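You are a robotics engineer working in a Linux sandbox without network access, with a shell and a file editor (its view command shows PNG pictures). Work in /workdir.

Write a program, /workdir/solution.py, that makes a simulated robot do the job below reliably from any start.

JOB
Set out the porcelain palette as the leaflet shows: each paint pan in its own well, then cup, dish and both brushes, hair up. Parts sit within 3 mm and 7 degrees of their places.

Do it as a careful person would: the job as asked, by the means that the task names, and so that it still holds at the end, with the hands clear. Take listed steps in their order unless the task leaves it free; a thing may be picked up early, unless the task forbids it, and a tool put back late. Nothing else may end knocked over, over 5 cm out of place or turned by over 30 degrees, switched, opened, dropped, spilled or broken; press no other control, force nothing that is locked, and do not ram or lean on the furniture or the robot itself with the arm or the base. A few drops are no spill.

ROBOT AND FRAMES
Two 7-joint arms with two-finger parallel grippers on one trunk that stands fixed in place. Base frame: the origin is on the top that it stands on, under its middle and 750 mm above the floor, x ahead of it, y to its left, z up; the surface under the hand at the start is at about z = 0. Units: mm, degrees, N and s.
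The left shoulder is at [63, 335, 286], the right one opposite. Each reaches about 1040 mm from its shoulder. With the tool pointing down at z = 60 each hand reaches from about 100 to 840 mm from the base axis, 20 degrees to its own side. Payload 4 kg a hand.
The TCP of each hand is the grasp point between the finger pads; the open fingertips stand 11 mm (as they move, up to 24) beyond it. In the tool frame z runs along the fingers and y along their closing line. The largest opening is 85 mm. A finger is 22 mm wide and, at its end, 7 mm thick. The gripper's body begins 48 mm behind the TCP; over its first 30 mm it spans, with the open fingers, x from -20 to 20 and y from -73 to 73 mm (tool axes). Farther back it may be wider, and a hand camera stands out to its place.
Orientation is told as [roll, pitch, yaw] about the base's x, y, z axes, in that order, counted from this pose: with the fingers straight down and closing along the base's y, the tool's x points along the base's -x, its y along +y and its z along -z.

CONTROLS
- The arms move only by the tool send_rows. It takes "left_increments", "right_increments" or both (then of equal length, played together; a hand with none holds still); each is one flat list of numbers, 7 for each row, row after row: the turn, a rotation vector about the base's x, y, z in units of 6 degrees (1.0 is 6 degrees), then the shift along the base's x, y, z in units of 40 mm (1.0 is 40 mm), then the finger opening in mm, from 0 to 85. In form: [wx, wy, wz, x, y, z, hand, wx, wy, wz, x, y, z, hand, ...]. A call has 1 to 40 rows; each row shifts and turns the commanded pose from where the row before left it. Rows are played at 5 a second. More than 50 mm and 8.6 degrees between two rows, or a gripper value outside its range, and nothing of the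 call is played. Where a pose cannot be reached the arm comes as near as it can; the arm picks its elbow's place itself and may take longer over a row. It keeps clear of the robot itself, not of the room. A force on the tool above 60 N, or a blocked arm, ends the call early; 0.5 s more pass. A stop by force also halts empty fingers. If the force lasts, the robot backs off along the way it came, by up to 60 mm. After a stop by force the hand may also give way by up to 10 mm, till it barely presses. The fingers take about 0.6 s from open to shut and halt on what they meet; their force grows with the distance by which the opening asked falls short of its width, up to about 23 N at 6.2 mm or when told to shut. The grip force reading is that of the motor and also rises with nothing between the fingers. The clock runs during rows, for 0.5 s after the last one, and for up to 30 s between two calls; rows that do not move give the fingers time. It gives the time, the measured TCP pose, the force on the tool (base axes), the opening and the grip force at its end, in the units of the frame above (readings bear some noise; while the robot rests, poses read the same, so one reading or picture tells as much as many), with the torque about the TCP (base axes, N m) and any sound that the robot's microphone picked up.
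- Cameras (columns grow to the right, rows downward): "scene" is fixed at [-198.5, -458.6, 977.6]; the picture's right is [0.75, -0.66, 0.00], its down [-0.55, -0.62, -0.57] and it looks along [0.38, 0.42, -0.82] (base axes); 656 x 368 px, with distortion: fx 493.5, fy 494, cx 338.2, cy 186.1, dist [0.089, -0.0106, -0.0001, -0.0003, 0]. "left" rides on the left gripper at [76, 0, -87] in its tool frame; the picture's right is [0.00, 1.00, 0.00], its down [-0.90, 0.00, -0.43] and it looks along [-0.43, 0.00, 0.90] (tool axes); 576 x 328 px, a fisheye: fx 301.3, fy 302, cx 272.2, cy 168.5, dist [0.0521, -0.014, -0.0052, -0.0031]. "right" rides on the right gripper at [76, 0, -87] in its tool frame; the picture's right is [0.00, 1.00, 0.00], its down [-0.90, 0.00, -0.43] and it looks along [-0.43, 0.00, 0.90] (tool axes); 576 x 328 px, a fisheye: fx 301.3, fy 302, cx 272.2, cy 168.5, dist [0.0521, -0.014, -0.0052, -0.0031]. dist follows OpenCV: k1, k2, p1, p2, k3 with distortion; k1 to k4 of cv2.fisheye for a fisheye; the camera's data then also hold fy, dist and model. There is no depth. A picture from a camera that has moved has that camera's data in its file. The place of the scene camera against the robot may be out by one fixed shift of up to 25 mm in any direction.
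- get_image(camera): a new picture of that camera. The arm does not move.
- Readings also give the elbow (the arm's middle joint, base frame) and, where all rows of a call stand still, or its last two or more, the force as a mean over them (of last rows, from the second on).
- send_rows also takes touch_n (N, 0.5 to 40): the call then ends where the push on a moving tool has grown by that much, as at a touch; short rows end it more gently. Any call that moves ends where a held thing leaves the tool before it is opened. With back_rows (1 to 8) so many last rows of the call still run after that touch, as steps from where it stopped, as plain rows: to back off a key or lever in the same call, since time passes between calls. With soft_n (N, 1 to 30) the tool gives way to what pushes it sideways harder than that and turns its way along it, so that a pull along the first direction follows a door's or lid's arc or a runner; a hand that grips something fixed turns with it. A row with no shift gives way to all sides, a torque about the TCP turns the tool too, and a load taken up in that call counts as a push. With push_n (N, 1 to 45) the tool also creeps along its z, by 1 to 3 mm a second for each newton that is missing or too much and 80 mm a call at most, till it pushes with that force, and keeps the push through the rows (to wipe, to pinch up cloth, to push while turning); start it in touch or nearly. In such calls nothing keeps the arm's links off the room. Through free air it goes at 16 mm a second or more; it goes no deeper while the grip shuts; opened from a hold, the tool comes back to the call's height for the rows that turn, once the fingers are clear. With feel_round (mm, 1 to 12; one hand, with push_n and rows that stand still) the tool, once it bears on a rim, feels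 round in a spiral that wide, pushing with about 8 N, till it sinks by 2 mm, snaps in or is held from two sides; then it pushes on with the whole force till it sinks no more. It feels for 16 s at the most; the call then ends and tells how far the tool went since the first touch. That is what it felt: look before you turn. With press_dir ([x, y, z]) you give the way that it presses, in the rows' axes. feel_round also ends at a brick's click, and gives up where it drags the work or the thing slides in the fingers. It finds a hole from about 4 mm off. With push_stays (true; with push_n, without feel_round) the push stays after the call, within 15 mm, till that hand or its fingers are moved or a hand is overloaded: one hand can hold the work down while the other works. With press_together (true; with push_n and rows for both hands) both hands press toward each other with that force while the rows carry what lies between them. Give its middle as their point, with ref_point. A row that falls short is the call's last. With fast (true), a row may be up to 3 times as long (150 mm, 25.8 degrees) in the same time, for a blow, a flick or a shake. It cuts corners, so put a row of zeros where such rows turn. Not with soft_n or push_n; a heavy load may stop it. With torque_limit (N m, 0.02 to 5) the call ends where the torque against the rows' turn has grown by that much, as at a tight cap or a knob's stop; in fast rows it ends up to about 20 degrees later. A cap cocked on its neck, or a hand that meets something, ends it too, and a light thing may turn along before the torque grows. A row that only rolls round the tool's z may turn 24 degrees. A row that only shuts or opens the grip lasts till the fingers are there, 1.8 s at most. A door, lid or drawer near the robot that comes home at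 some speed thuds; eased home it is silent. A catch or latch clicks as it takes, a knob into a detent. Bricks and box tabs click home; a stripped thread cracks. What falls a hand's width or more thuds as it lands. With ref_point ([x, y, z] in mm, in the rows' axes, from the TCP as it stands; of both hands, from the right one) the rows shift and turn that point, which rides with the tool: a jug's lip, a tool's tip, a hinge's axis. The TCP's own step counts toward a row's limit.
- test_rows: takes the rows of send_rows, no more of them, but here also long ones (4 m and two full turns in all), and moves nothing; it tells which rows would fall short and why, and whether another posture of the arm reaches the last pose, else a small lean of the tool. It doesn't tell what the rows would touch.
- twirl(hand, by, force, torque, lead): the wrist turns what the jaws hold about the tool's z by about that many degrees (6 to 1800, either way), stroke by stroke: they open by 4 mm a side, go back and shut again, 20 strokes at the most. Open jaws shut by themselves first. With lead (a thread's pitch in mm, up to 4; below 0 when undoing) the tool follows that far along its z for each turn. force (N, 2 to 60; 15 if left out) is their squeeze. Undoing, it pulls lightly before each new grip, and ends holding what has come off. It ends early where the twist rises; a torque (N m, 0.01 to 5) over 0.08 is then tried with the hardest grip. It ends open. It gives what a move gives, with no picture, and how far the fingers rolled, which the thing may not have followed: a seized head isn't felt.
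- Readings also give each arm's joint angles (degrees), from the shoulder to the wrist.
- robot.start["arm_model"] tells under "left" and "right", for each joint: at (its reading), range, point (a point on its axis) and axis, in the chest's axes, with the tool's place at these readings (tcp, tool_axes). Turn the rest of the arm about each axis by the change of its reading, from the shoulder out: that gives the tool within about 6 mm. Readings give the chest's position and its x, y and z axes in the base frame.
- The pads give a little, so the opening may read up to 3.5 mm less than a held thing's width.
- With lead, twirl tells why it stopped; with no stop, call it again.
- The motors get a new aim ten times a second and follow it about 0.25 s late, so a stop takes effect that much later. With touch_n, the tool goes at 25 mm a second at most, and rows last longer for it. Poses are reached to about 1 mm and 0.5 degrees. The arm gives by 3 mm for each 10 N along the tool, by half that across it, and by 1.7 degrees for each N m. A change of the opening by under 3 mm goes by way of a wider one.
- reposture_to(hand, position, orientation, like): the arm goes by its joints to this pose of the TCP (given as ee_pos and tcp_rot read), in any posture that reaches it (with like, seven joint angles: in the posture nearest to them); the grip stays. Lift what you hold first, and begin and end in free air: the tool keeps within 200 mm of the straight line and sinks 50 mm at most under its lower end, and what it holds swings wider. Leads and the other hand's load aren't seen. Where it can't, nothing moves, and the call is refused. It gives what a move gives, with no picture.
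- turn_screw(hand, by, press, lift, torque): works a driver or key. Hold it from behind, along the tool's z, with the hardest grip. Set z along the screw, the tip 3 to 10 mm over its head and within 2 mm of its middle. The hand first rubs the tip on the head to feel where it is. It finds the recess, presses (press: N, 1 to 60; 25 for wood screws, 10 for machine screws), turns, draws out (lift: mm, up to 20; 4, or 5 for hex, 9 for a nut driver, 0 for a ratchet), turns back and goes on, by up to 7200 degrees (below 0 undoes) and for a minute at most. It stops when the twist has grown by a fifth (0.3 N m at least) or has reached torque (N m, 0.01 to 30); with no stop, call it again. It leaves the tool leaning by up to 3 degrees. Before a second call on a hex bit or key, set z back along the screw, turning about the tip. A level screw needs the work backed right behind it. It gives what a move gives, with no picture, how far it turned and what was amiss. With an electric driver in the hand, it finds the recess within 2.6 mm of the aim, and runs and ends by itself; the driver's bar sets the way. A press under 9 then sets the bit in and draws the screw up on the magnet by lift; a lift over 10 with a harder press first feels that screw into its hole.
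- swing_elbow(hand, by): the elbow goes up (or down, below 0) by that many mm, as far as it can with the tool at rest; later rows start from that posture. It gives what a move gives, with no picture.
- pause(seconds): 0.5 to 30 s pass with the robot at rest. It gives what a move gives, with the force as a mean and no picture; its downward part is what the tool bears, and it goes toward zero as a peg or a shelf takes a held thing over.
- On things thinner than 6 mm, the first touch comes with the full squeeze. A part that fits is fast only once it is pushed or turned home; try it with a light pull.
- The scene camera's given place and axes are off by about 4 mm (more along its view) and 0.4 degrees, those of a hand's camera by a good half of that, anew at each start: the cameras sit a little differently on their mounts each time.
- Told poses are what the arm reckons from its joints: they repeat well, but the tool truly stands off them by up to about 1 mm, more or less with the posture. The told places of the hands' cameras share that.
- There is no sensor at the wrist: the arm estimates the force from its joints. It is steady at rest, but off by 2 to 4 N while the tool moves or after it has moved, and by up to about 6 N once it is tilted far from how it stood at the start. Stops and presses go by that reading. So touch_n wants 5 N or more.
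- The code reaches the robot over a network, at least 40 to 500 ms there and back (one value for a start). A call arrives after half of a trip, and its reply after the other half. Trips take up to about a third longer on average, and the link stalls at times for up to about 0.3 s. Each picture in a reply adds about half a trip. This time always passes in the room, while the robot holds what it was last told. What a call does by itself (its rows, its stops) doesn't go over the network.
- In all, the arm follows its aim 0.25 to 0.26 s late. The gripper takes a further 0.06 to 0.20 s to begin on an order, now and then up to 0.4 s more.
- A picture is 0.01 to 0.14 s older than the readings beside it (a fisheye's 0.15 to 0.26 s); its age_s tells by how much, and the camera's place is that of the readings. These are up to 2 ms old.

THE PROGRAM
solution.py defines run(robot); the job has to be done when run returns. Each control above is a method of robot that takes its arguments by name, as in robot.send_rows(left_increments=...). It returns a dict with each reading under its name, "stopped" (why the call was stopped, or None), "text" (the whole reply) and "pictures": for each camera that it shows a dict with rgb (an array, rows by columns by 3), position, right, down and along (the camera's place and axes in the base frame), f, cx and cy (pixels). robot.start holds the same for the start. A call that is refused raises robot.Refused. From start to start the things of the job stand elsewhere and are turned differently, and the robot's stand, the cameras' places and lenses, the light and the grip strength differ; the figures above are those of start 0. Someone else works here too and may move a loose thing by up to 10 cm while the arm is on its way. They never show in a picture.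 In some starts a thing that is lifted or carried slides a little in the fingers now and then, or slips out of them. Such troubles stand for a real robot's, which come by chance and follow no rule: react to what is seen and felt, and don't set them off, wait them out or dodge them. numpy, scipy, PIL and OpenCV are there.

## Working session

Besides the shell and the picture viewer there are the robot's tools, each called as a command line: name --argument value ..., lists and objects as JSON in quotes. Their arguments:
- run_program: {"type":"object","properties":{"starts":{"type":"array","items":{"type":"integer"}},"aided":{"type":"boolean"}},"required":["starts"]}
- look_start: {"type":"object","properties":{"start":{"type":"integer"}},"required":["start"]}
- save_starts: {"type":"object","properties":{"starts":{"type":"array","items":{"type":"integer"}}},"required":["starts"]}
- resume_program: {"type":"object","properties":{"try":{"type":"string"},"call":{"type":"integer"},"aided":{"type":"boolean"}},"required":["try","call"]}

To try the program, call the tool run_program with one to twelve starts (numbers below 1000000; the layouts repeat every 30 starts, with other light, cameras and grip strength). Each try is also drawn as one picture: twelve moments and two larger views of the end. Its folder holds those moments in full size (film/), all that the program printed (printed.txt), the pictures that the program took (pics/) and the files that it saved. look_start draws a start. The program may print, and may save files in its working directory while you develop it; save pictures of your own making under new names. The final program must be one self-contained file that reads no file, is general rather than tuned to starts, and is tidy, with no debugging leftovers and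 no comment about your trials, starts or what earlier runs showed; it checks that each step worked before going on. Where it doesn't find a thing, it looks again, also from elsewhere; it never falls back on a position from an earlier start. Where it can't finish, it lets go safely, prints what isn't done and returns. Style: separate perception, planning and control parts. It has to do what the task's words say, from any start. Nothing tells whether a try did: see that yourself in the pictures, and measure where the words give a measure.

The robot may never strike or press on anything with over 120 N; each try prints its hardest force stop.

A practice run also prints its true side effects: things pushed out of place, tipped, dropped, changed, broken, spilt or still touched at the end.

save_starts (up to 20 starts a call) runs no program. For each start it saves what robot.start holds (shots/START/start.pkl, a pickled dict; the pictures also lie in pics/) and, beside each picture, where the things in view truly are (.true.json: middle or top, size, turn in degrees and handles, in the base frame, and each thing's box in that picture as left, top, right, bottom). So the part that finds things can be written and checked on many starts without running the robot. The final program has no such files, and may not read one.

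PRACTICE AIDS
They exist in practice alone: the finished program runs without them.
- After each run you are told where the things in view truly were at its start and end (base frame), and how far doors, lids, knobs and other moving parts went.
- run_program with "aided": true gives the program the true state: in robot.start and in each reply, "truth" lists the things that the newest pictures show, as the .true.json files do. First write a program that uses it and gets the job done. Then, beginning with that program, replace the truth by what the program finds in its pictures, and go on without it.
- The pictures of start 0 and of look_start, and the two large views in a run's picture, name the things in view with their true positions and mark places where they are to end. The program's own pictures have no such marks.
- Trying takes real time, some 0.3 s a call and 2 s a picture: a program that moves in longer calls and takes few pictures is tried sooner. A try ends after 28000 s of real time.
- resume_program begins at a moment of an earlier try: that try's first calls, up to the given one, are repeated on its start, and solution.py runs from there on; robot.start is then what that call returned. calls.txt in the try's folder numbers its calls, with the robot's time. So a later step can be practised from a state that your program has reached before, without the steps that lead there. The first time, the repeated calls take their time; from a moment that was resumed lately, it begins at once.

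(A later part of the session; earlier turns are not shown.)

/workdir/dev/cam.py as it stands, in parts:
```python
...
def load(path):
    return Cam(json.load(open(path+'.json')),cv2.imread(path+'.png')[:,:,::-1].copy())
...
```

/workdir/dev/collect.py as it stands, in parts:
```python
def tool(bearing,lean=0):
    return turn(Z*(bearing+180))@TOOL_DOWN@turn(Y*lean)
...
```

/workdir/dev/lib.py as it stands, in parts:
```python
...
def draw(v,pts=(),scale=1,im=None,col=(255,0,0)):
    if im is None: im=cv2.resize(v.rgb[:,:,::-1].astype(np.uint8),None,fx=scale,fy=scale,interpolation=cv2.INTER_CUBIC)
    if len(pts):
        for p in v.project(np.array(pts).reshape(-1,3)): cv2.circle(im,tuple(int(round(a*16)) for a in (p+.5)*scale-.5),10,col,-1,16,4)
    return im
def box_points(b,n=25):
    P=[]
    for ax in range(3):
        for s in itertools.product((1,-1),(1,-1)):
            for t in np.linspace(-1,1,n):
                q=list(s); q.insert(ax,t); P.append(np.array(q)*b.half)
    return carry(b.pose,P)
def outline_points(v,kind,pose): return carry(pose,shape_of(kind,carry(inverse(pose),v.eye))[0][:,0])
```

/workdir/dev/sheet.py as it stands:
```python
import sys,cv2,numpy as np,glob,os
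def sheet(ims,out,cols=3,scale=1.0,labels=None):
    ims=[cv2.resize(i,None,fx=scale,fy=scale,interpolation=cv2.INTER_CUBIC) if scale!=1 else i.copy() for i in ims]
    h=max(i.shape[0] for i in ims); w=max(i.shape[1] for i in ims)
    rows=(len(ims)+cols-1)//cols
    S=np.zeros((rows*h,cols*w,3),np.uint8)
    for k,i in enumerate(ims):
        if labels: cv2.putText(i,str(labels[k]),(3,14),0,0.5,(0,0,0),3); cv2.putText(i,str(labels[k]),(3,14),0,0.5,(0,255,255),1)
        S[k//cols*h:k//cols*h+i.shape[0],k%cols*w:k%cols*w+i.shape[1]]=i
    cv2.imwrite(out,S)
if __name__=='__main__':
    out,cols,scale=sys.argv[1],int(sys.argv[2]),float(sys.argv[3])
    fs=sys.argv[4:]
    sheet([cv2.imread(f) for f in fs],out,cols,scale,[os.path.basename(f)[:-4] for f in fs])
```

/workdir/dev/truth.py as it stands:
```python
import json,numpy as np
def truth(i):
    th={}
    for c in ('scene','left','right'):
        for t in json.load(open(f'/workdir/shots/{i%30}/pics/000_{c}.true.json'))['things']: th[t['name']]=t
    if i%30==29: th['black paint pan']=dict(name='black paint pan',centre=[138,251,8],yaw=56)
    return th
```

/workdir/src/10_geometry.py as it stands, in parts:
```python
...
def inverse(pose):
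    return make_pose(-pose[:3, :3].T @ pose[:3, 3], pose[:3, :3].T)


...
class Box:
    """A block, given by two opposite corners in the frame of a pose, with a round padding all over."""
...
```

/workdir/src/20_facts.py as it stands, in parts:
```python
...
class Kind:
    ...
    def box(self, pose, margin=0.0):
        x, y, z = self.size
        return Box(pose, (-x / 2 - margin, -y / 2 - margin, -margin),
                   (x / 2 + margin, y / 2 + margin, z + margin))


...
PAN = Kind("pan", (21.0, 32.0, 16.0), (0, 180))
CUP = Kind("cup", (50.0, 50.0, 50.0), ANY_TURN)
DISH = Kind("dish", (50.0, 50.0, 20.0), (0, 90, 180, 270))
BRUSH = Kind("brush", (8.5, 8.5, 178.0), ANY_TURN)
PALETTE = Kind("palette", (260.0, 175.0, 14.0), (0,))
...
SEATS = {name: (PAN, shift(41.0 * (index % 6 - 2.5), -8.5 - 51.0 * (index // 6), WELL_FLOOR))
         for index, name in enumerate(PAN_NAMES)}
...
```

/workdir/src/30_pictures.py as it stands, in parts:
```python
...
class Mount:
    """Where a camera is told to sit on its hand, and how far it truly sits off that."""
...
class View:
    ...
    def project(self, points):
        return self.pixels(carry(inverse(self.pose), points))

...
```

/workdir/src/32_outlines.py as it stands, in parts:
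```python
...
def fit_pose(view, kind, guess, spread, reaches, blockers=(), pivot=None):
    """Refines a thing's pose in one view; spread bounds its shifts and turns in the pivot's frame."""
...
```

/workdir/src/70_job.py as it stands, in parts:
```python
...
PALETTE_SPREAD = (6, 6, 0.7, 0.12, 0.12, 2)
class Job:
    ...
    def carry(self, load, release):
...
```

View /workdir/runs/007_start0/film.png

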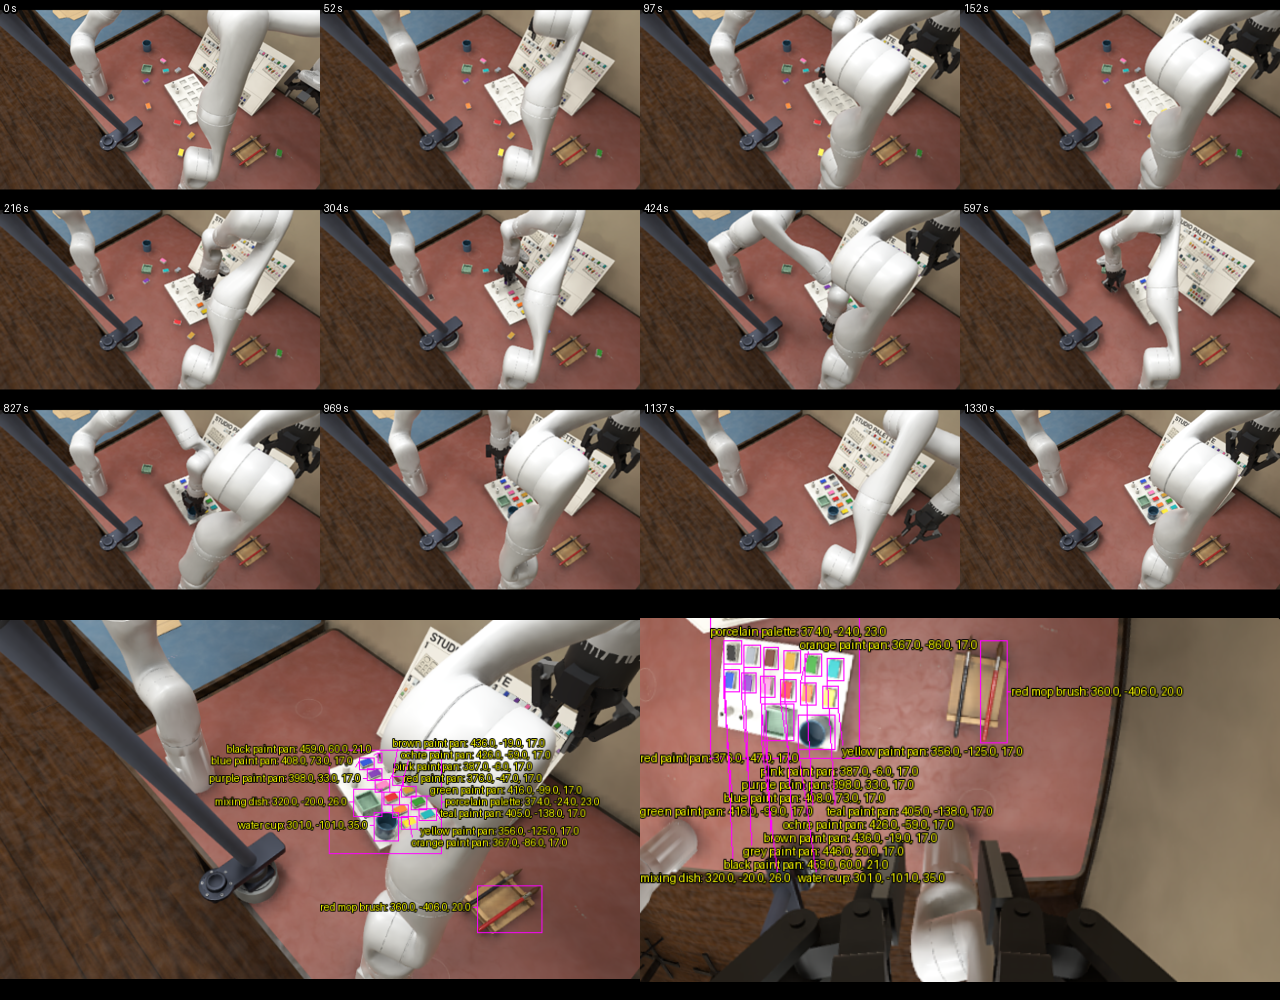

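```bash
cd /workdir/dev && cat >> lib.py <<'E'
class Run:
    def __init__(s,d):
        d='/workdir/runs/'+d; s.d=d; s.log,s.room=pickle.load(open(d+'/log.pkl','rb'))
        s.files=[f for f in sorted(glob.glob(d+'/pics/*.png'),key=lambda f:int(f.split('/')[-1].split('_')[0])) if '/000_' not in f and 'scene' not in f]
        s.looks={e[1]:e for e in s.log if e[0]=='look'}
        s.err={e[2]:e[5] for e in s.looks.values()}
    def view(s,n):
        e=s.looks[n]; m=Mount(e[4]); m.error=s.err[e[2]]; v=view(s.files[n-1],m,e[3]); v.truth=e[6]; v.name=e[7]; v.side=e[2]; v.n=n; return v
    def of(s,what): return [e for e in s.log if e[0]==what]
KINDS={k.name:k for k in (PAN,CUP,DISH,BRUSH)}
def crop(v,point,size,scale,sets):
    im=None
    for pts,col in sets: im=draw(v,pts,scale,im,col)
    if im is None: im=draw(v,(),scale)
    c=(v.project(np.array(point))*scale).astype(int); h=int(size*scale/2); im=cv2.copyMakeBorder(im,h,h,h,h,0)
    return im[max(c[1],0):max(c[1],0)+2*h,max(c[0],0):max(c[0],0)+2*h].copy()
def six(a,b):
    d=inverse(a)@b; return np.r_[d[:3,3],Rotation.from_matrix(d[:3,:3]).as_rotvec(degrees=True)]
E
cat > t_x.py <<'E'
from lib import *
R=Run('007_start0'); ims=[]; lab=[]
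G=R.of('gripped'); O=R.of('over seat')
for e in [G[0],O[0],G[3],O[3],G[5],O[5],O[-4],O[-3]]:
    v=R.view(e[1]); k=KINDS[e[2]]; pose=v.tool@e[4]
    sets=[(outline_points(v,k,pose),(255,0,0)),(box_points(Box(pose,(-k.size[0]/2,-k.size[1]/2,0),(k.size[0]/2,k.size[1]/2,14 if k is PAN else k.size[2])),9),(0,255,0))]
    if e[0]=='over seat':
        f=fit_pose(v,PALETTE,e[5],PALETTE_SPREAD,(10,5,2.5,2),[k.box(pose,3)]+[SEATS[n][0].box(e[5]@SEATS[n][1],2) for n in e[6]]); sets.append((outline_points(v,PALETTE,f.pose),(0,0,255)))
    s=3.3 if k is PAN else 1.65
    ims.append(crop(v,carry(pose,Z*10),430/s,s,sets)); lab.append(f'{e[0]} {e[1]}')
sheet(ims,'/workdir/view/a.png',4,1,lab)
E
python3 t_x.py
```

```text
(no output)
```

View /workdir/view/a.png

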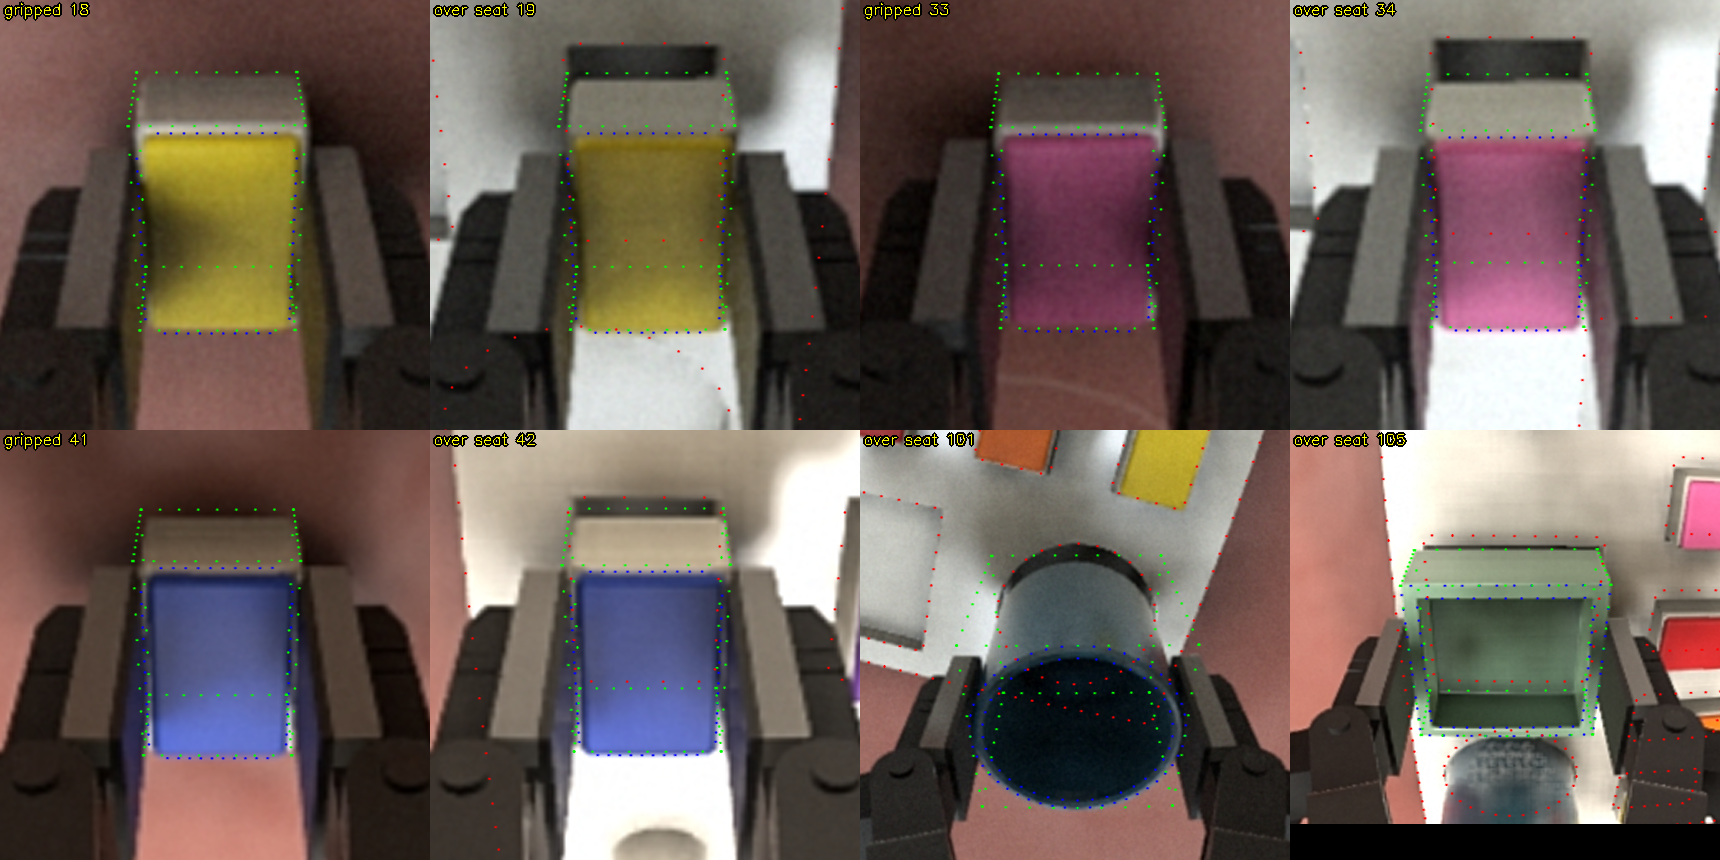

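```bash
cd /workdir/dev && cat > t_x.py <<'E'
from lib import *
ims=[]; lab=[]
for r,idx in (('007_start0',(0,5,11)),('007_start3',(2,))):
  R=Run(r); P=R.of('placed')
  for i in idx:
    e=P[i]; v=R.view(e[1]); k=SEATS[e[2]][0]
    f=fit_pose(v,PALETTE,e[3],PALETTE_SPREAD,(10,5,2.5,2),[SEATS[n][0].box(e[3]@SEATS[n][1],2) for n in e[4]])
    pose=f.pose@SEATS[e[2]][1]; s=5 if k is PAN else 3
    ims.append(crop(v,carry(pose,Z*k.size[2]/2),430/s,s,[(outline_points(v,PALETTE,f.pose),(0,0,255)),(outline_points(v,k,pose),(255,0,0))])); lab.append(f'{e[2]} {f.agreeing}/{f.in_view}')
R=Run('007_start3')
for n in (97,98): ims.append(draw(R.view(n))[:,73:503])
R=Run('007_start0')
for n in (71,106): ims.append(draw(R.view(n))[:,73:503])
sheet(ims,'/workdir/view/a.png',4,1,lab+['']*4)
E
python3 t_x.py
```

```text
(no output)
```

View /workdir/view/a.png

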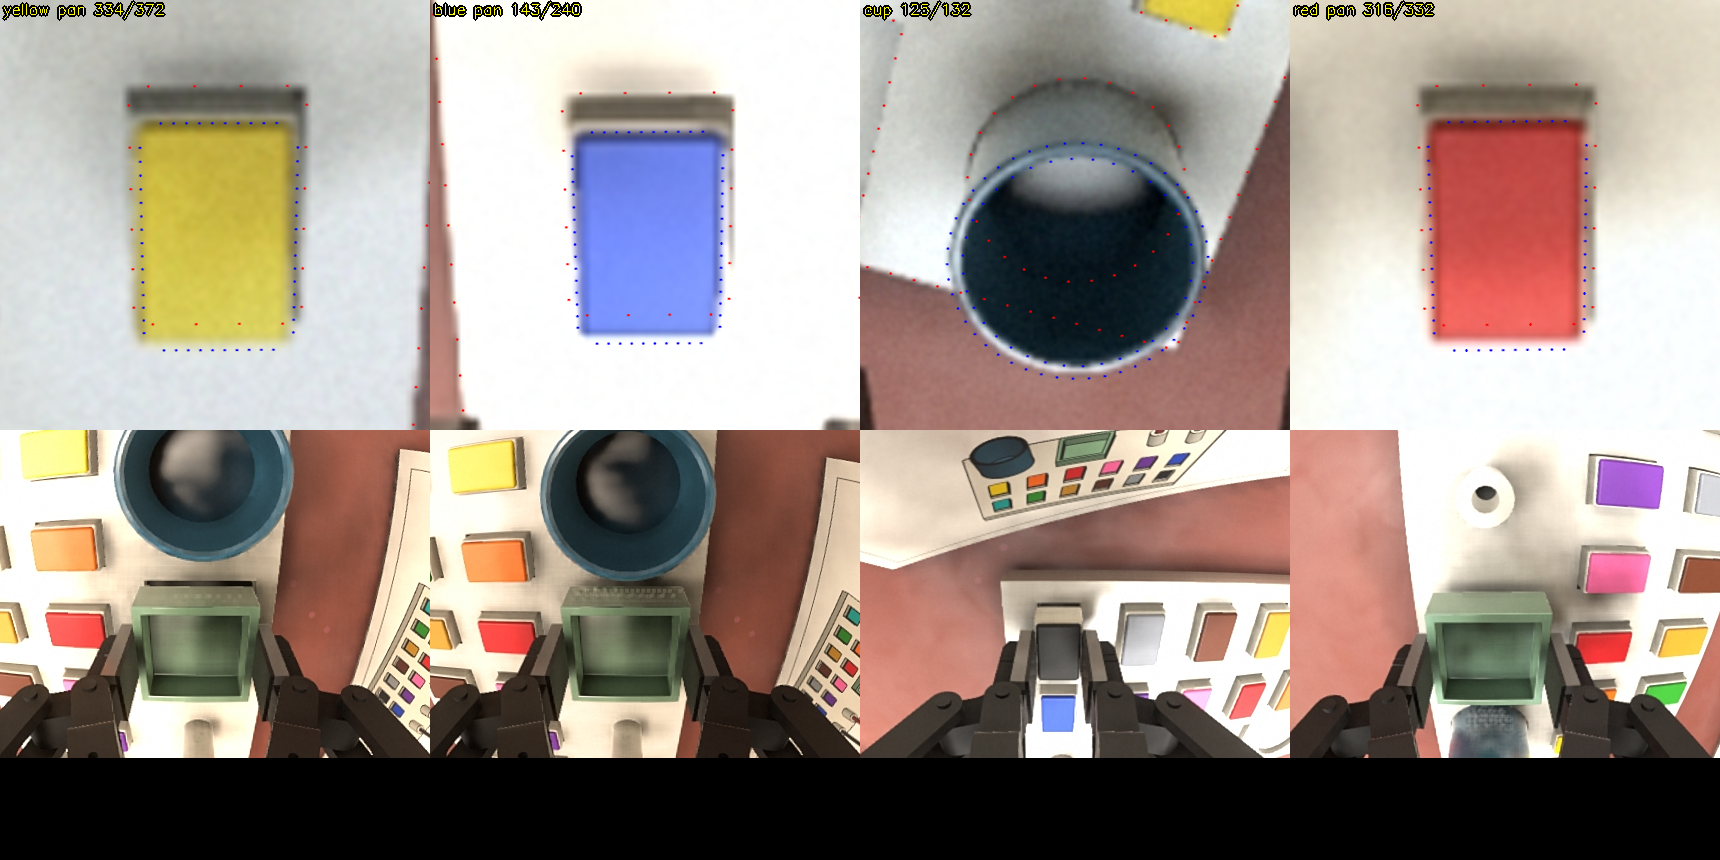

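```bash
cd /workdir && ls && wc -l src/*.py dev/*.py && cat src/00_head.py src/10_geometry.py src/20_facts.py
```

```text
dev
pics
runs
shots
solution.py
src
start0
view
    15 src/00_head.py
   102 src/10_geometry.py
   100 src/20_facts.py
   123 src/30_pictures.py
   166 src/32_outlines.py
   271 src/34_search.py
   120 src/40_world.py
   289 src/50_planning.py
   102 src/60_control.py
   339 src/70_job.py
    72 dev/ba.py
     4 dev/build.py
    17 dev/cam.py
    43 dev/colfit.py
    15 dev/collect.py
    27 dev/colors.py
    20 dev/explore_base.py
    62 dev/hooks.py
    42 dev/lib.py
     7 dev/mont.py
    14 dev/sheet.py
    11 dev/t_crop.py
    38 dev/t_plan.py
     5 dev/t_prof.py
    17 dev/t_room.py
    31 dev/t_spot.py
    14 dev/t_x.py
     7 dev/truth.py
  2073 total
"""Sets out the porcelain palette as its leaflet shows.

The hand cameras survey the table and are calibrated on the palette. Then each part in turn is
looked at closely, gripped, measured in the hand against its well, eased in by touch and checked.
"""
import itertools
import math
from dataclasses import dataclass

import cv2
import numpy as np
from scipy import ndimage
from scipy.optimize import linear_sum_assignment
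from scipy.spatial.transform import Rotation

# ----------------------------------------------------------------------------
# Geometry: poses are 4 x 4 matrices, lengths mm, angles degrees
# ----------------------------------------------------------------------------

X, Y, Z = np.eye(3)
TOOL_DOWN = np.diag([-1.0, 1.0, -1.0, 1.0])


def make_pose(position=(0, 0, 0), axes=None):
    pose = np.eye(4)
    pose[:3, 3] = position
    if axes is not None:
        pose[:3, :3] = axes
    return pose


def shift(x=0.0, y=0.0, z=0.0):
    return make_pose((x, y, z))


def turn(rotation_vector):
    return make_pose(axes=cv2.Rodrigues(np.radians(np.asarray(rotation_vector, float)))[0])


def nudge(six):
    """The pose for a shift (first three numbers) and a rotation vector (last three)."""
    return shift(*six[:3]) @ turn(six[3:6])


def flat_pose(x, y, z, yaw):
    return shift(x, y, z) @ turn(Z * yaw)


def inverse(pose):
    return make_pose(-pose[:3, :3].T @ pose[:3, 3], pose[:3, :3].T)


def carry(pose, points):
    return np.asarray(points, float) @ pose[:3, :3].T + pose[:3, 3]


def place_of(pose):
    return pose[:3, 3].copy()


def bearing_of(direction):
    return math.degrees(math.atan2(direction[1], direction[0]))


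def yaw_of(pose):
    return bearing_of(pose[:3, 0])


def turn_between(start, end):
    """The rotation vector, in base axes, that takes one pose's axes to another's."""
    return Rotation.from_matrix(end[:3, :3] @ start[:3, :3].T).as_rotvec(degrees=True)


def gap_between(first, second):
    return float(np.linalg.norm(first[:3, 3] - second[:3, 3]))


def angle_between(first, second):
    cosine = np.dot(first, second) / (np.linalg.norm(first) * np.linalg.norm(second))
    return math.degrees(math.acos(np.clip(cosine, -1, 1)))


def wrap(angle, period=360.0):
    return (angle + period / 2) % period - period / 2


def unit(vectors):
    vectors = np.asarray(vectors, float)
    return vectors / (np.linalg.norm(vectors, axis=-1, keepdims=True) + 1e-12)


class Box:
    """A block, given by two opposite corners in the frame of a pose, with a round padding all over."""

    def __init__(self, pose, low, high, padding=0.0):
        low, high = np.asarray(low, float), np.asarray(high, float)
        self.pose = pose @ shift(*(low + high) / 2)
        self.half = np.abs(high - low) / 2
        self.padding = padding

    def grown(self, margin):
        return Box(self.pose, -self.half, self.half, self.padding + margin)

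    def local(self, points):
        return (np.asarray(points, float) - self.pose[:3, 3]) @ self.pose[:3, :3]

    def hides(self, eye, points):
        """Whether the block lies between an eye and each of the points."""
        start = self.local(eye)
        way = self.local(points) - start
        way = np.where(np.abs(way) < 1e-9, 1e-9, way)
        half = self.half + 0.9 * self.padding
        first, second = (-half - start) / way, (half - start) / way
        enter, leave = np.minimum(first, second).max(-1), np.maximum(first, second).min(-1)
        return (enter < leave) & (enter < 1) & (leave > 0)


# ----------------------------------------------------------------------------
# The things of the job. A part's frame lies in the middle of its underside, z up as it is to
# stand; the palette's frame lies on the table, x along the rows of wells.
# ----------------------------------------------------------------------------


@dataclass(frozen=True)
class Kind:
    name: str
    size: tuple
    same_at: tuple  # turns about z that leave the shape as it was

    def box(self, pose, margin=0.0):
        x, y, z = self.size
        return Box(pose, (-x / 2 - margin, -y / 2 - margin, -margin),
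                   (x / 2 + margin, y / 2 + margin, z + margin))


ANY_TURN = tuple(range(0, 360, 15))
PAN = Kind("pan", (21.0, 32.0, 16.0), (0, 180))
CUP = Kind("cup", (50.0, 50.0, 50.0), ANY_TURN)
DISH = Kind("dish", (50.0, 50.0, 20.0), (0, 90, 180, 270))
BRUSH = Kind("brush", (8.5, 8.5, 178.0), ANY_TURN)
PALETTE = Kind("palette", (260.0, 175.0, 14.0), (0,))
REST = Kind("brush rest", (114.0, 90.0, 22.0), (0, 180))

PALETTE_TOP = PALETTE.size[2]
WELL_FLOOR = 9.0
WELL_PLAY = 0.75
SOCKET_TOP, SOCKET_FLOOR = 44.6, 9.0
SOCKET_RADIUS, HOLE_RADIUS = 10.0, 4.75
SHELL_TOP = 14.0
HANDLE_LENGTH, FERRULE_END = 125.0, 149.0
AXIS_ON_REST, REST_PLATE, REST_MIDDLE = 20.0, 8.0, 85.0
LEAFLET_WIDTH, LEAFLET_LENGTH, LEAFLET_DEPTH, LEAFLET_SLOPE = 420.0, 300.0, 190.0, 54.0

# The paints in the leaflet's order, each as it looks in the light that gives the table TABLE_RGB.
PAINTS = {
    "yellow": (275, 235, 80), "orange": (219, 140, 88), "red": (229, 64, 63),
    "pink": (240, 143, 182), "purple": (140, 81, 168), "blue": (62, 90, 193),
    "teal": (60, 173, 168), "green": (70, 153, 54), "ochre": (204, 152, 65),
    "brown": (122, 71, 51), "grey": (170, 166, 166), "black": (60, 53, 49),
}
TABLE_RGB = (145, 90, 78)
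PAN_NAMES = [paint + " pan" for paint in PAINTS]

# What the leaflet shows: the kind of each part and its seat in the palette, in the order of work.
SEATS = {name: (PAN, shift(41.0 * (index % 6 - 2.5), -8.5 - 51.0 * (index // 6), WELL_FLOOR))
         for index, name in enumerate(PAN_NAMES)}
SEATS["cup"] = (CUP, shift(-92.0, 51.5, WELL_FLOOR))
SEATS["dish"] = (DISH, shift(-18.0, 51.5, WELL_FLOOR))
SEATS["red brush"] = (BRUSH, shift(56.0, 51.5, SOCKET_FLOOR))
SEATS["black brush"] = (BRUSH, shift(100.0, 51.5, SOCKET_FLOOR))
BRUSH_NAMES = [name for name, (kind, _) in SEATS.items() if kind is BRUSH]


def socket_boxes(palette):
    low, high = (-SOCKET_RADIUS, -SOCKET_RADIUS, 0), (SOCKET_RADIUS, SOCKET_RADIUS, SOCKET_TOP)
    return [Box(palette @ shift(*SEATS[name][1][:2, 3]), low, high) for name in BRUSH_NAMES]


def leaflet_box(foot):
    """The leaning sheet and the room behind it; foot is the middle of its lower edge."""
    return Box(foot @ turn(-Y * LEAFLET_SLOPE), (-100, -LEAFLET_WIDTH / 2, -200),
               (LEAFLET_LENGTH, LEAFLET_WIDTH / 2, 2))


# ----------------------------------------------------------------------------
# The robot
# ----------------------------------------------------------------------------

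SIDES = {"left": 1, "right": -1}
SHOULDERS = {side: np.array([60.0, sign * 330.0, 286.0]) for side, sign in SIDES.items()}
UPPER_ARM, FOREARM, WRIST_TO_TCP = 420.8, 314.4, 309.5
COLUMN_RADIUS, POLE_RADIUS = 47.0, 52.0
FINGER_WIDTH, FULL_OPENING = 22.0, 85.0


def fingertip(opening):
    """How far the fingertips stand beyond the TCP."""
    return float(np.interp(opening, (0, 21, 50, 70, 85), (24, 24, 21, 16, 11)))


def finger_boxes(tool, opening):
    tip, gap = fingertip(opening), opening / 2
    boxes = []
    for sign in (1, -1):
        boxes += [Box(tool, (-12, sign * gap, tip - 40), (12, sign * (gap + 9), tip + 1)),
                  Box(tool, (-14, sign * gap, tip - 62), (14, sign * (gap + 22), tip - 22)),
                  Box(tool, (-20, sign * min(gap, 20), -80), (20, sign * 75, tip - 48))]
    return boxes


def fixed_robot_boxes():
    """The arms' columns, and the foot and the bracket of the camera's pole."""
    level = np.eye(4)
    columns = [Box(level, shoulder * (1, 1, 0), shoulder, COLUMN_RADIUS) for shoulder in SHOULDERS.values()]
    return columns + [Box(level, 0 * Z, 40 * Z, POLE_RADIUS), Box(level, (-115, -32, 50), (58, 32, 120))]
```

```bash
cd /workdir && cat src/30_pictures.py src/32_outlines.py
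```

```text
# ----------------------------------------------------------------------------
# Perception: pictures and colours
# ----------------------------------------------------------------------------


def camera_pose(picture):
    axes = np.array([picture[key] for key in ("right", "down", "along")], float).T
    return make_pose(picture["position"], Rotation.from_matrix(axes).as_matrix())


class Mount:
    """Where a camera is told to sit on its hand, and how far it truly sits off that."""

    def __init__(self, told):
        self.told = told
        self.error = np.eye(4)


class View:
    """A picture from a hand's fisheye camera, with the pose it was taken from."""

    def __init__(self, picture, mount, opening):
        self.rgb = np.asarray(picture["rgb"], np.float32)
        self.focal = np.array([picture["f"], picture["fy"]], float)
        self.middle = np.array([picture["cx"], picture["cy"]], float)
        self.bend = np.r_[np.asarray(picture["dist"], float)[::-1], 1.0]
        self.mount = mount
        self.told = camera_pose(picture)
        self.tool = self.told @ inverse(mount.told)
        self.fingers = finger_boxes(self.tool, opening)

    @property
    def pose(self):
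        return self.told @ self.mount.error

    @property
    def eye(self):
        return place_of(self.pose)

    def pixels(self, points):
        """The pixels of points given in the camera's frame."""
        radius = np.hypot(points[..., 0], points[..., 1]) + 1e-9
        angle = np.arctan2(radius, points[..., 2])
        capped = np.minimum(angle, 1.2)
        scale = angle * np.polyval(self.bend, capped * capped) / radius
        return self.middle + self.focal * points[..., :2] * scale[..., None]

    def project(self, points):
        return self.pixels(carry(inverse(self.pose), points))

    def sample(self, pixels):
        grid = np.asarray(pixels, np.float32).reshape(-1, pixels.shape[-2], 2)
        colours = cv2.remap(self.rgb, grid, None, cv2.INTER_LINEAR, borderMode=cv2.BORDER_REPLICATE)
        return colours.reshape(pixels.shape[:-1] + (3,))

    def colours(self, points):
        return self.sample(self.project(points))

    def frames(self, points):
        pixels = self.project(points)
        return ((pixels > 4) & (pixels < np.array(self.rgb.shape[1::-1]) - 5)).all(-1)

    def sees(self, points, blockers=()):
        seen = self.frames(points)
        for box in [*self.fingers, *blockers]:
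            seen[seen] = ~box.hides(self.eye, points[seen])
        return seen

    def slant(self, point):
        """The angle between the vertical and the line of sight to a point."""
        return angle_between(self.eye - point, Z)


def is_table(rgb):
    red, green, blue = np.moveaxis(rgb, -1, 0)
    return (red > 1.15 * green) & (red < 2.3 * green) & (np.abs(green - blue) < 0.55 * (red - green))


def is_white(rgb):
    red, green, blue = np.moveaxis(rgb, -1, 0)
    return (green > 0.86 * red) & (green > 120) & (blue > 0.75 * green) & (red > 0.86 * blue)


def is_wood(rgb):
    red, green, blue = np.moveaxis(rgb, -1, 0)
    return (red >= green) & (green - blue > 0.55 * (red - green)) & (blue < 0.85 * green)


def is_bluish(rgb):
    return rgb[..., 2] > 1.03 * rgb[..., 0]


def is_pale(rgb):
    return (rgb[..., 1] > 0.92 * rgb[..., 0]) & (rgb[..., 1] > 0.92 * rgb[..., 2])


def is_scarlet(rgb):
    red, green, blue = np.moveaxis(rgb, -1, 0)
    return (red > 1.85 * green) & (red > 1.85 * blue) & (red > 70)


def is_black(rgb):
    return (rgb.max(-1) < 135) & (rgb[..., 0] < 1.35 * rgb[..., 1] + 6)


def paint_misfits(colour, table):
    """How badly a colour fits each paint, given the table's colour in the same light.

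    Each paint is tried under a range of brightness and glare; overexposed channels count as equal.
    """
    gamma, clipped = 2.2, 240.0
    cast = np.asarray(table, float) / TABLE_RGB
    light = (cast[0] * np.sqrt(cast / cast[1])) ** gamma
    paints = (np.array(list(PAINTS.values())) / 255.0) ** gamma
    brightness = np.linspace(-1, 1, 21)[:, None]
    glare = np.r_[0, np.geomspace(0.004, 1.2, 24)]
    linear = paints[:, None, None, :] * np.exp(brightness)[..., None] + glare[:, None]
    expected = np.minimum(255 * (light * linear) ** (1 / gamma), clipped)
    misfit = (((expected - np.minimum(colour, clipped)) / 7) ** 2).sum(-1)
    misfit = (misfit + (brightness / 0.18) ** 2 + glare / 0.07).min((1, 2))
    return np.log1p((misfit - misfit.min()) / (4 + misfit.min()))


# ----------------------------------------------------------------------------
# Perception: fitting the edges of known shapes to a picture
# ----------------------------------------------------------------------------
# An outline is an array of edge points in a thing's frame. Each has three rows: its place, the
# direction of the edge, and the direction that leads off the face which the edge bounds.


def rectangle(middle, width, depth, spacing=4.0, hollow=False):
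    edges = []
    for out, across, length in ((X, width, depth), (-X, width, depth), (Y, depth, width), (-Y, depth, width)):
        along = np.cross(Z, out)
        for step in np.linspace(2.5 - length / 2, length / 2 - 2.5, max(2, round(length / spacing))):
            edges.append((middle + out * across / 2 + along * step, along, -out if hollow else out))
    return np.array(edges)


def circle(middle, radius, count, hollow=False):
    angles = np.arange(count) * 2 * np.pi / count
    out = np.c_[np.cos(angles), np.sin(angles), 0 * angles]
    return np.stack([middle + out * radius, np.cross(Z, out), -out if hollow else out], 1)


def faces_eye(outline, eye):
    return ((eye - outline[:, 0]) * outline[:, 2]).sum(1) > 0


def well_outline(name):
    kind, seat = SEATS[name]
    middle = np.r_[seat[:2, 3], SOCKET_TOP if kind is BRUSH else PALETTE_TOP]
    width, depth = np.array(kind.size[:2]) + 2 * WELL_PLAY
    if kind is BRUSH:
        return circle(middle, HOLE_RADIUS, 16, hollow=True)
    if kind is CUP:
        return circle(middle, width / 2, 28, hollow=True)
    return rectangle(middle, width, depth, 6.0, hollow=True)


WELL_EDGES = np.concatenate([well_outline(name) for name in SEATS])
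PALETTE_EDGES = rectangle(Z * PALETTE_TOP, *PALETTE.size[:2], 6.0)
PAINT_EDGES = rectangle(Z * 15.7, 19.0, 30.0, 2.0)
PAINT_CORE = rectangle(Z * 16.0, 8.0, 16.0, 2.0)[:, 0]
DISH_EDGES = np.concatenate([rectangle(Z * 20.0, 50.0, 50.0), rectangle(Z * 20.0, 43.0, 43.0, hollow=True)])
DISH_CORE = rectangle(Z * 20.0, 46.5, 46.5)[:, 0]
CUP_EDGES = np.concatenate([circle(Z * 50.0, 25.0, 48), circle(Z * 50.0, 22.0, 36, hollow=True)])
CUP_CORE = circle(Z * 50.0, 23.5, 36)[:, 0]
HANDLE_CORE = np.arange(10.0, HANDLE_LENGTH - 4, 4.0)[:, None] * Z


def shape_of(kind, eye):
    """The outline of a kind of thing seen from an eye, and points that show its face's colour."""
    if kind is PALETTE:
        return np.concatenate([WELL_EDGES, PALETTE_EDGES[~faces_eye(PALETTE_EDGES, eye)]]), None
    if kind is PAN:
        outline = PAINT_EDGES.copy()
        outline[faces_eye(outline, eye), 0, 2] = SHELL_TOP
        return outline, PAINT_CORE
    if kind is BRUSH:
        aside = unit(np.cross(Z, eye))
        toward = np.cross(aside, Z)
        radius = BRUSH.size[0] / 2
        edges = [(point + sign * radius * aside, Z, sign * aside) for point in HANDLE_CORE for sign in (1, -1)]
        for step in np.linspace(-1.5, 1.5, 4):
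            edges.append((Z * HANDLE_LENGTH + radius * toward + step * aside, aside, Z))
            edges.append((np.sign(eye[2]) * 2.0 * toward + step * aside, aside, -Z))
        return np.array(edges), HANDLE_CORE
    return (CUP_EDGES, CUP_CORE) if kind is CUP else (DISH_EDGES, DISH_CORE)


class EdgeMarks:
    """Where a picture shows the edges of a thing that is expected at a pose in the camera's frame."""

    def __init__(self, view, kind, pose, reach, blockers):
        self.view = view
        outline, core = shape_of(kind, place_of(inverse(pose)))
        placed = view.pose @ pose
        seen = view.sees(carry(placed, outline[:, 0]), blockers)
        face = np.full(3, 255.0)
        if core is not None:
            core = carry(placed, core)
            core = core[view.sees(core, blockers)]
            seen &= len(core) > 0
            face = np.median(view.colours(core), 0) if len(core) else face
        points, along, out = outline[seen].transpose(1, 0, 2)
        self.in_view = len(points)
        self.points, self.found, self.normal = points, np.zeros((0, 2)), np.zeros((0, 2))
        if not self.in_view:
            return
        pixels = view.pixels(carry(pose, points))
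        tangent = unit(view.pixels(carry(pose, points + along / 2)) - pixels)
        normal = tangent[:, ::-1] * (1, -1)
        normal *= np.sign(((view.pixels(carry(pose, points + out / 2)) - pixels) * normal).sum(1))[:, None]
        offset, clear = self.steepest_departure(pixels, tangent, normal, face, reach)
        self.points, self.normal = points[clear], normal[clear]
        self.found = (pixels + normal * offset[:, None])[clear]

    def steepest_departure(self, pixels, tangent, normal, face, reach):
        """Across each edge, where the colour leaves the face's colour most sharply."""
        steps = np.arange(-reach - 1, reach + 1.01, 0.25)
        across = pixels[:, None] + steps[:, None] * normal[:, None]
        profile = sum(self.view.sample(across + side * tangent[:, None]) for side in (-1, 0, 1)) / 3
        rise = 4 * ndimage.gaussian_filter1d(np.linalg.norm(profile - face, axis=2), 2, axis=1, order=1)
        best = np.argmax((rise / (1 + (steps / reach) ** 2))[:, 4:-4], 1) + 4
        before, peak, after = (rise[np.arange(len(best)), best + step] for step in (-1, 0, 1))
        fine = np.clip(0.5 * (before - after) / np.minimum(before - 2 * peak + after, -1e-6), -2, 2)
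        return steps[best] + 0.25 * fine, (peak > 8) & (np.abs(fine) < 2)

    def misses(self, pose):
        """How many pixels each edge would lie off its mark with the thing at this pose."""
        return ((self.view.pixels(carry(pose, self.points)) - self.found) * self.normal).sum(1)


def fit_edges(views, kind, layout, spread, reaches, blockers=()):
    """Finds the numbers for which layout(numbers), the thing's pose in each camera, fits best.

    Each number is expected within its spread of zero. Also gives how many edge points agree, and
    how many are in view.
    """
    spread = np.asarray(spread, float)
    scaled = np.zeros(len(spread))

    def misses(values):
        return np.concatenate([mark.misses(pose) for mark, pose in zip(marks, layout(values * spread))])

    for reach in reaches:
        marks = [EdgeMarks(view, kind, pose, reach, blockers)
                 for view, pose in zip(views, layout(scaled * spread))]
        for tolerance in (reach / 2, reach / 4, reach / 6):
            miss = misses(scaled)
            slopes = np.stack([(misses(scaled + 0.01 * step) - miss) / 0.01 for step in np.eye(len(spread))], 1)
            weighted = slopes.T / (1 + (miss / tolerance) ** 2) ** 2 / max(0.6, reach / 4) ** 2
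            scaled = scaled - np.linalg.solve(weighted @ slopes + np.eye(len(spread)), weighted @ miss + scaled)
    return scaled * spread, int((np.abs(misses(scaled)) < 1).sum()), sum(mark.in_view for mark in marks)


@dataclass
class Fit:
    pose: np.ndarray
    agreeing: int
    in_view: int

    @property
    def support(self):
        return self.agreeing / max(self.in_view, 1)


def fit_pose(view, kind, guess, spread, reaches, blockers=(), pivot=None):
    """Refines a thing's pose in one view; spread bounds its shifts and turns in the pivot's frame."""
    pivot = guess if pivot is None else pivot
    camera, from_pivot = inverse(view.pose), inverse(pivot) @ guess
    numbers, agreeing, in_view = fit_edges(
        [view], kind, lambda six: [camera @ pivot @ nudge(six) @ from_pivot], spread, reaches, blockers)
    return Fit(pivot @ nudge(numbers) @ from_pivot, agreeing, in_view)


def calibrate(views, palette, blockers):
    """Finds one camera's mounting error from its views of the palette, taken at several wrist turns."""
    def layout(numbers):
        placed = palette @ nudge(numbers[:6])
        return [inverse(view.pose @ nudge(numbers[6:12]) @ nudge(numbers[12 + 6 * index:])) @ placed
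                for index, view in enumerate(views)]

    spread = [10, 10, 0.3, 0.03, 0.03, 3] + [3, 3, 3, 0.3, 0.3, 0.3] + [0.4, 0.4, 0.4, 0.08, 0.08, 0.08] * len(views)
    numbers, agreeing, in_view = fit_edges(views, PALETTE, layout, spread, (12, 12, 6, 3, 2), blockers)
    return Fit(palette @ nudge(numbers[:6]), agreeing, in_view), views[0].mount.error @ nudge(numbers[6:12])
```

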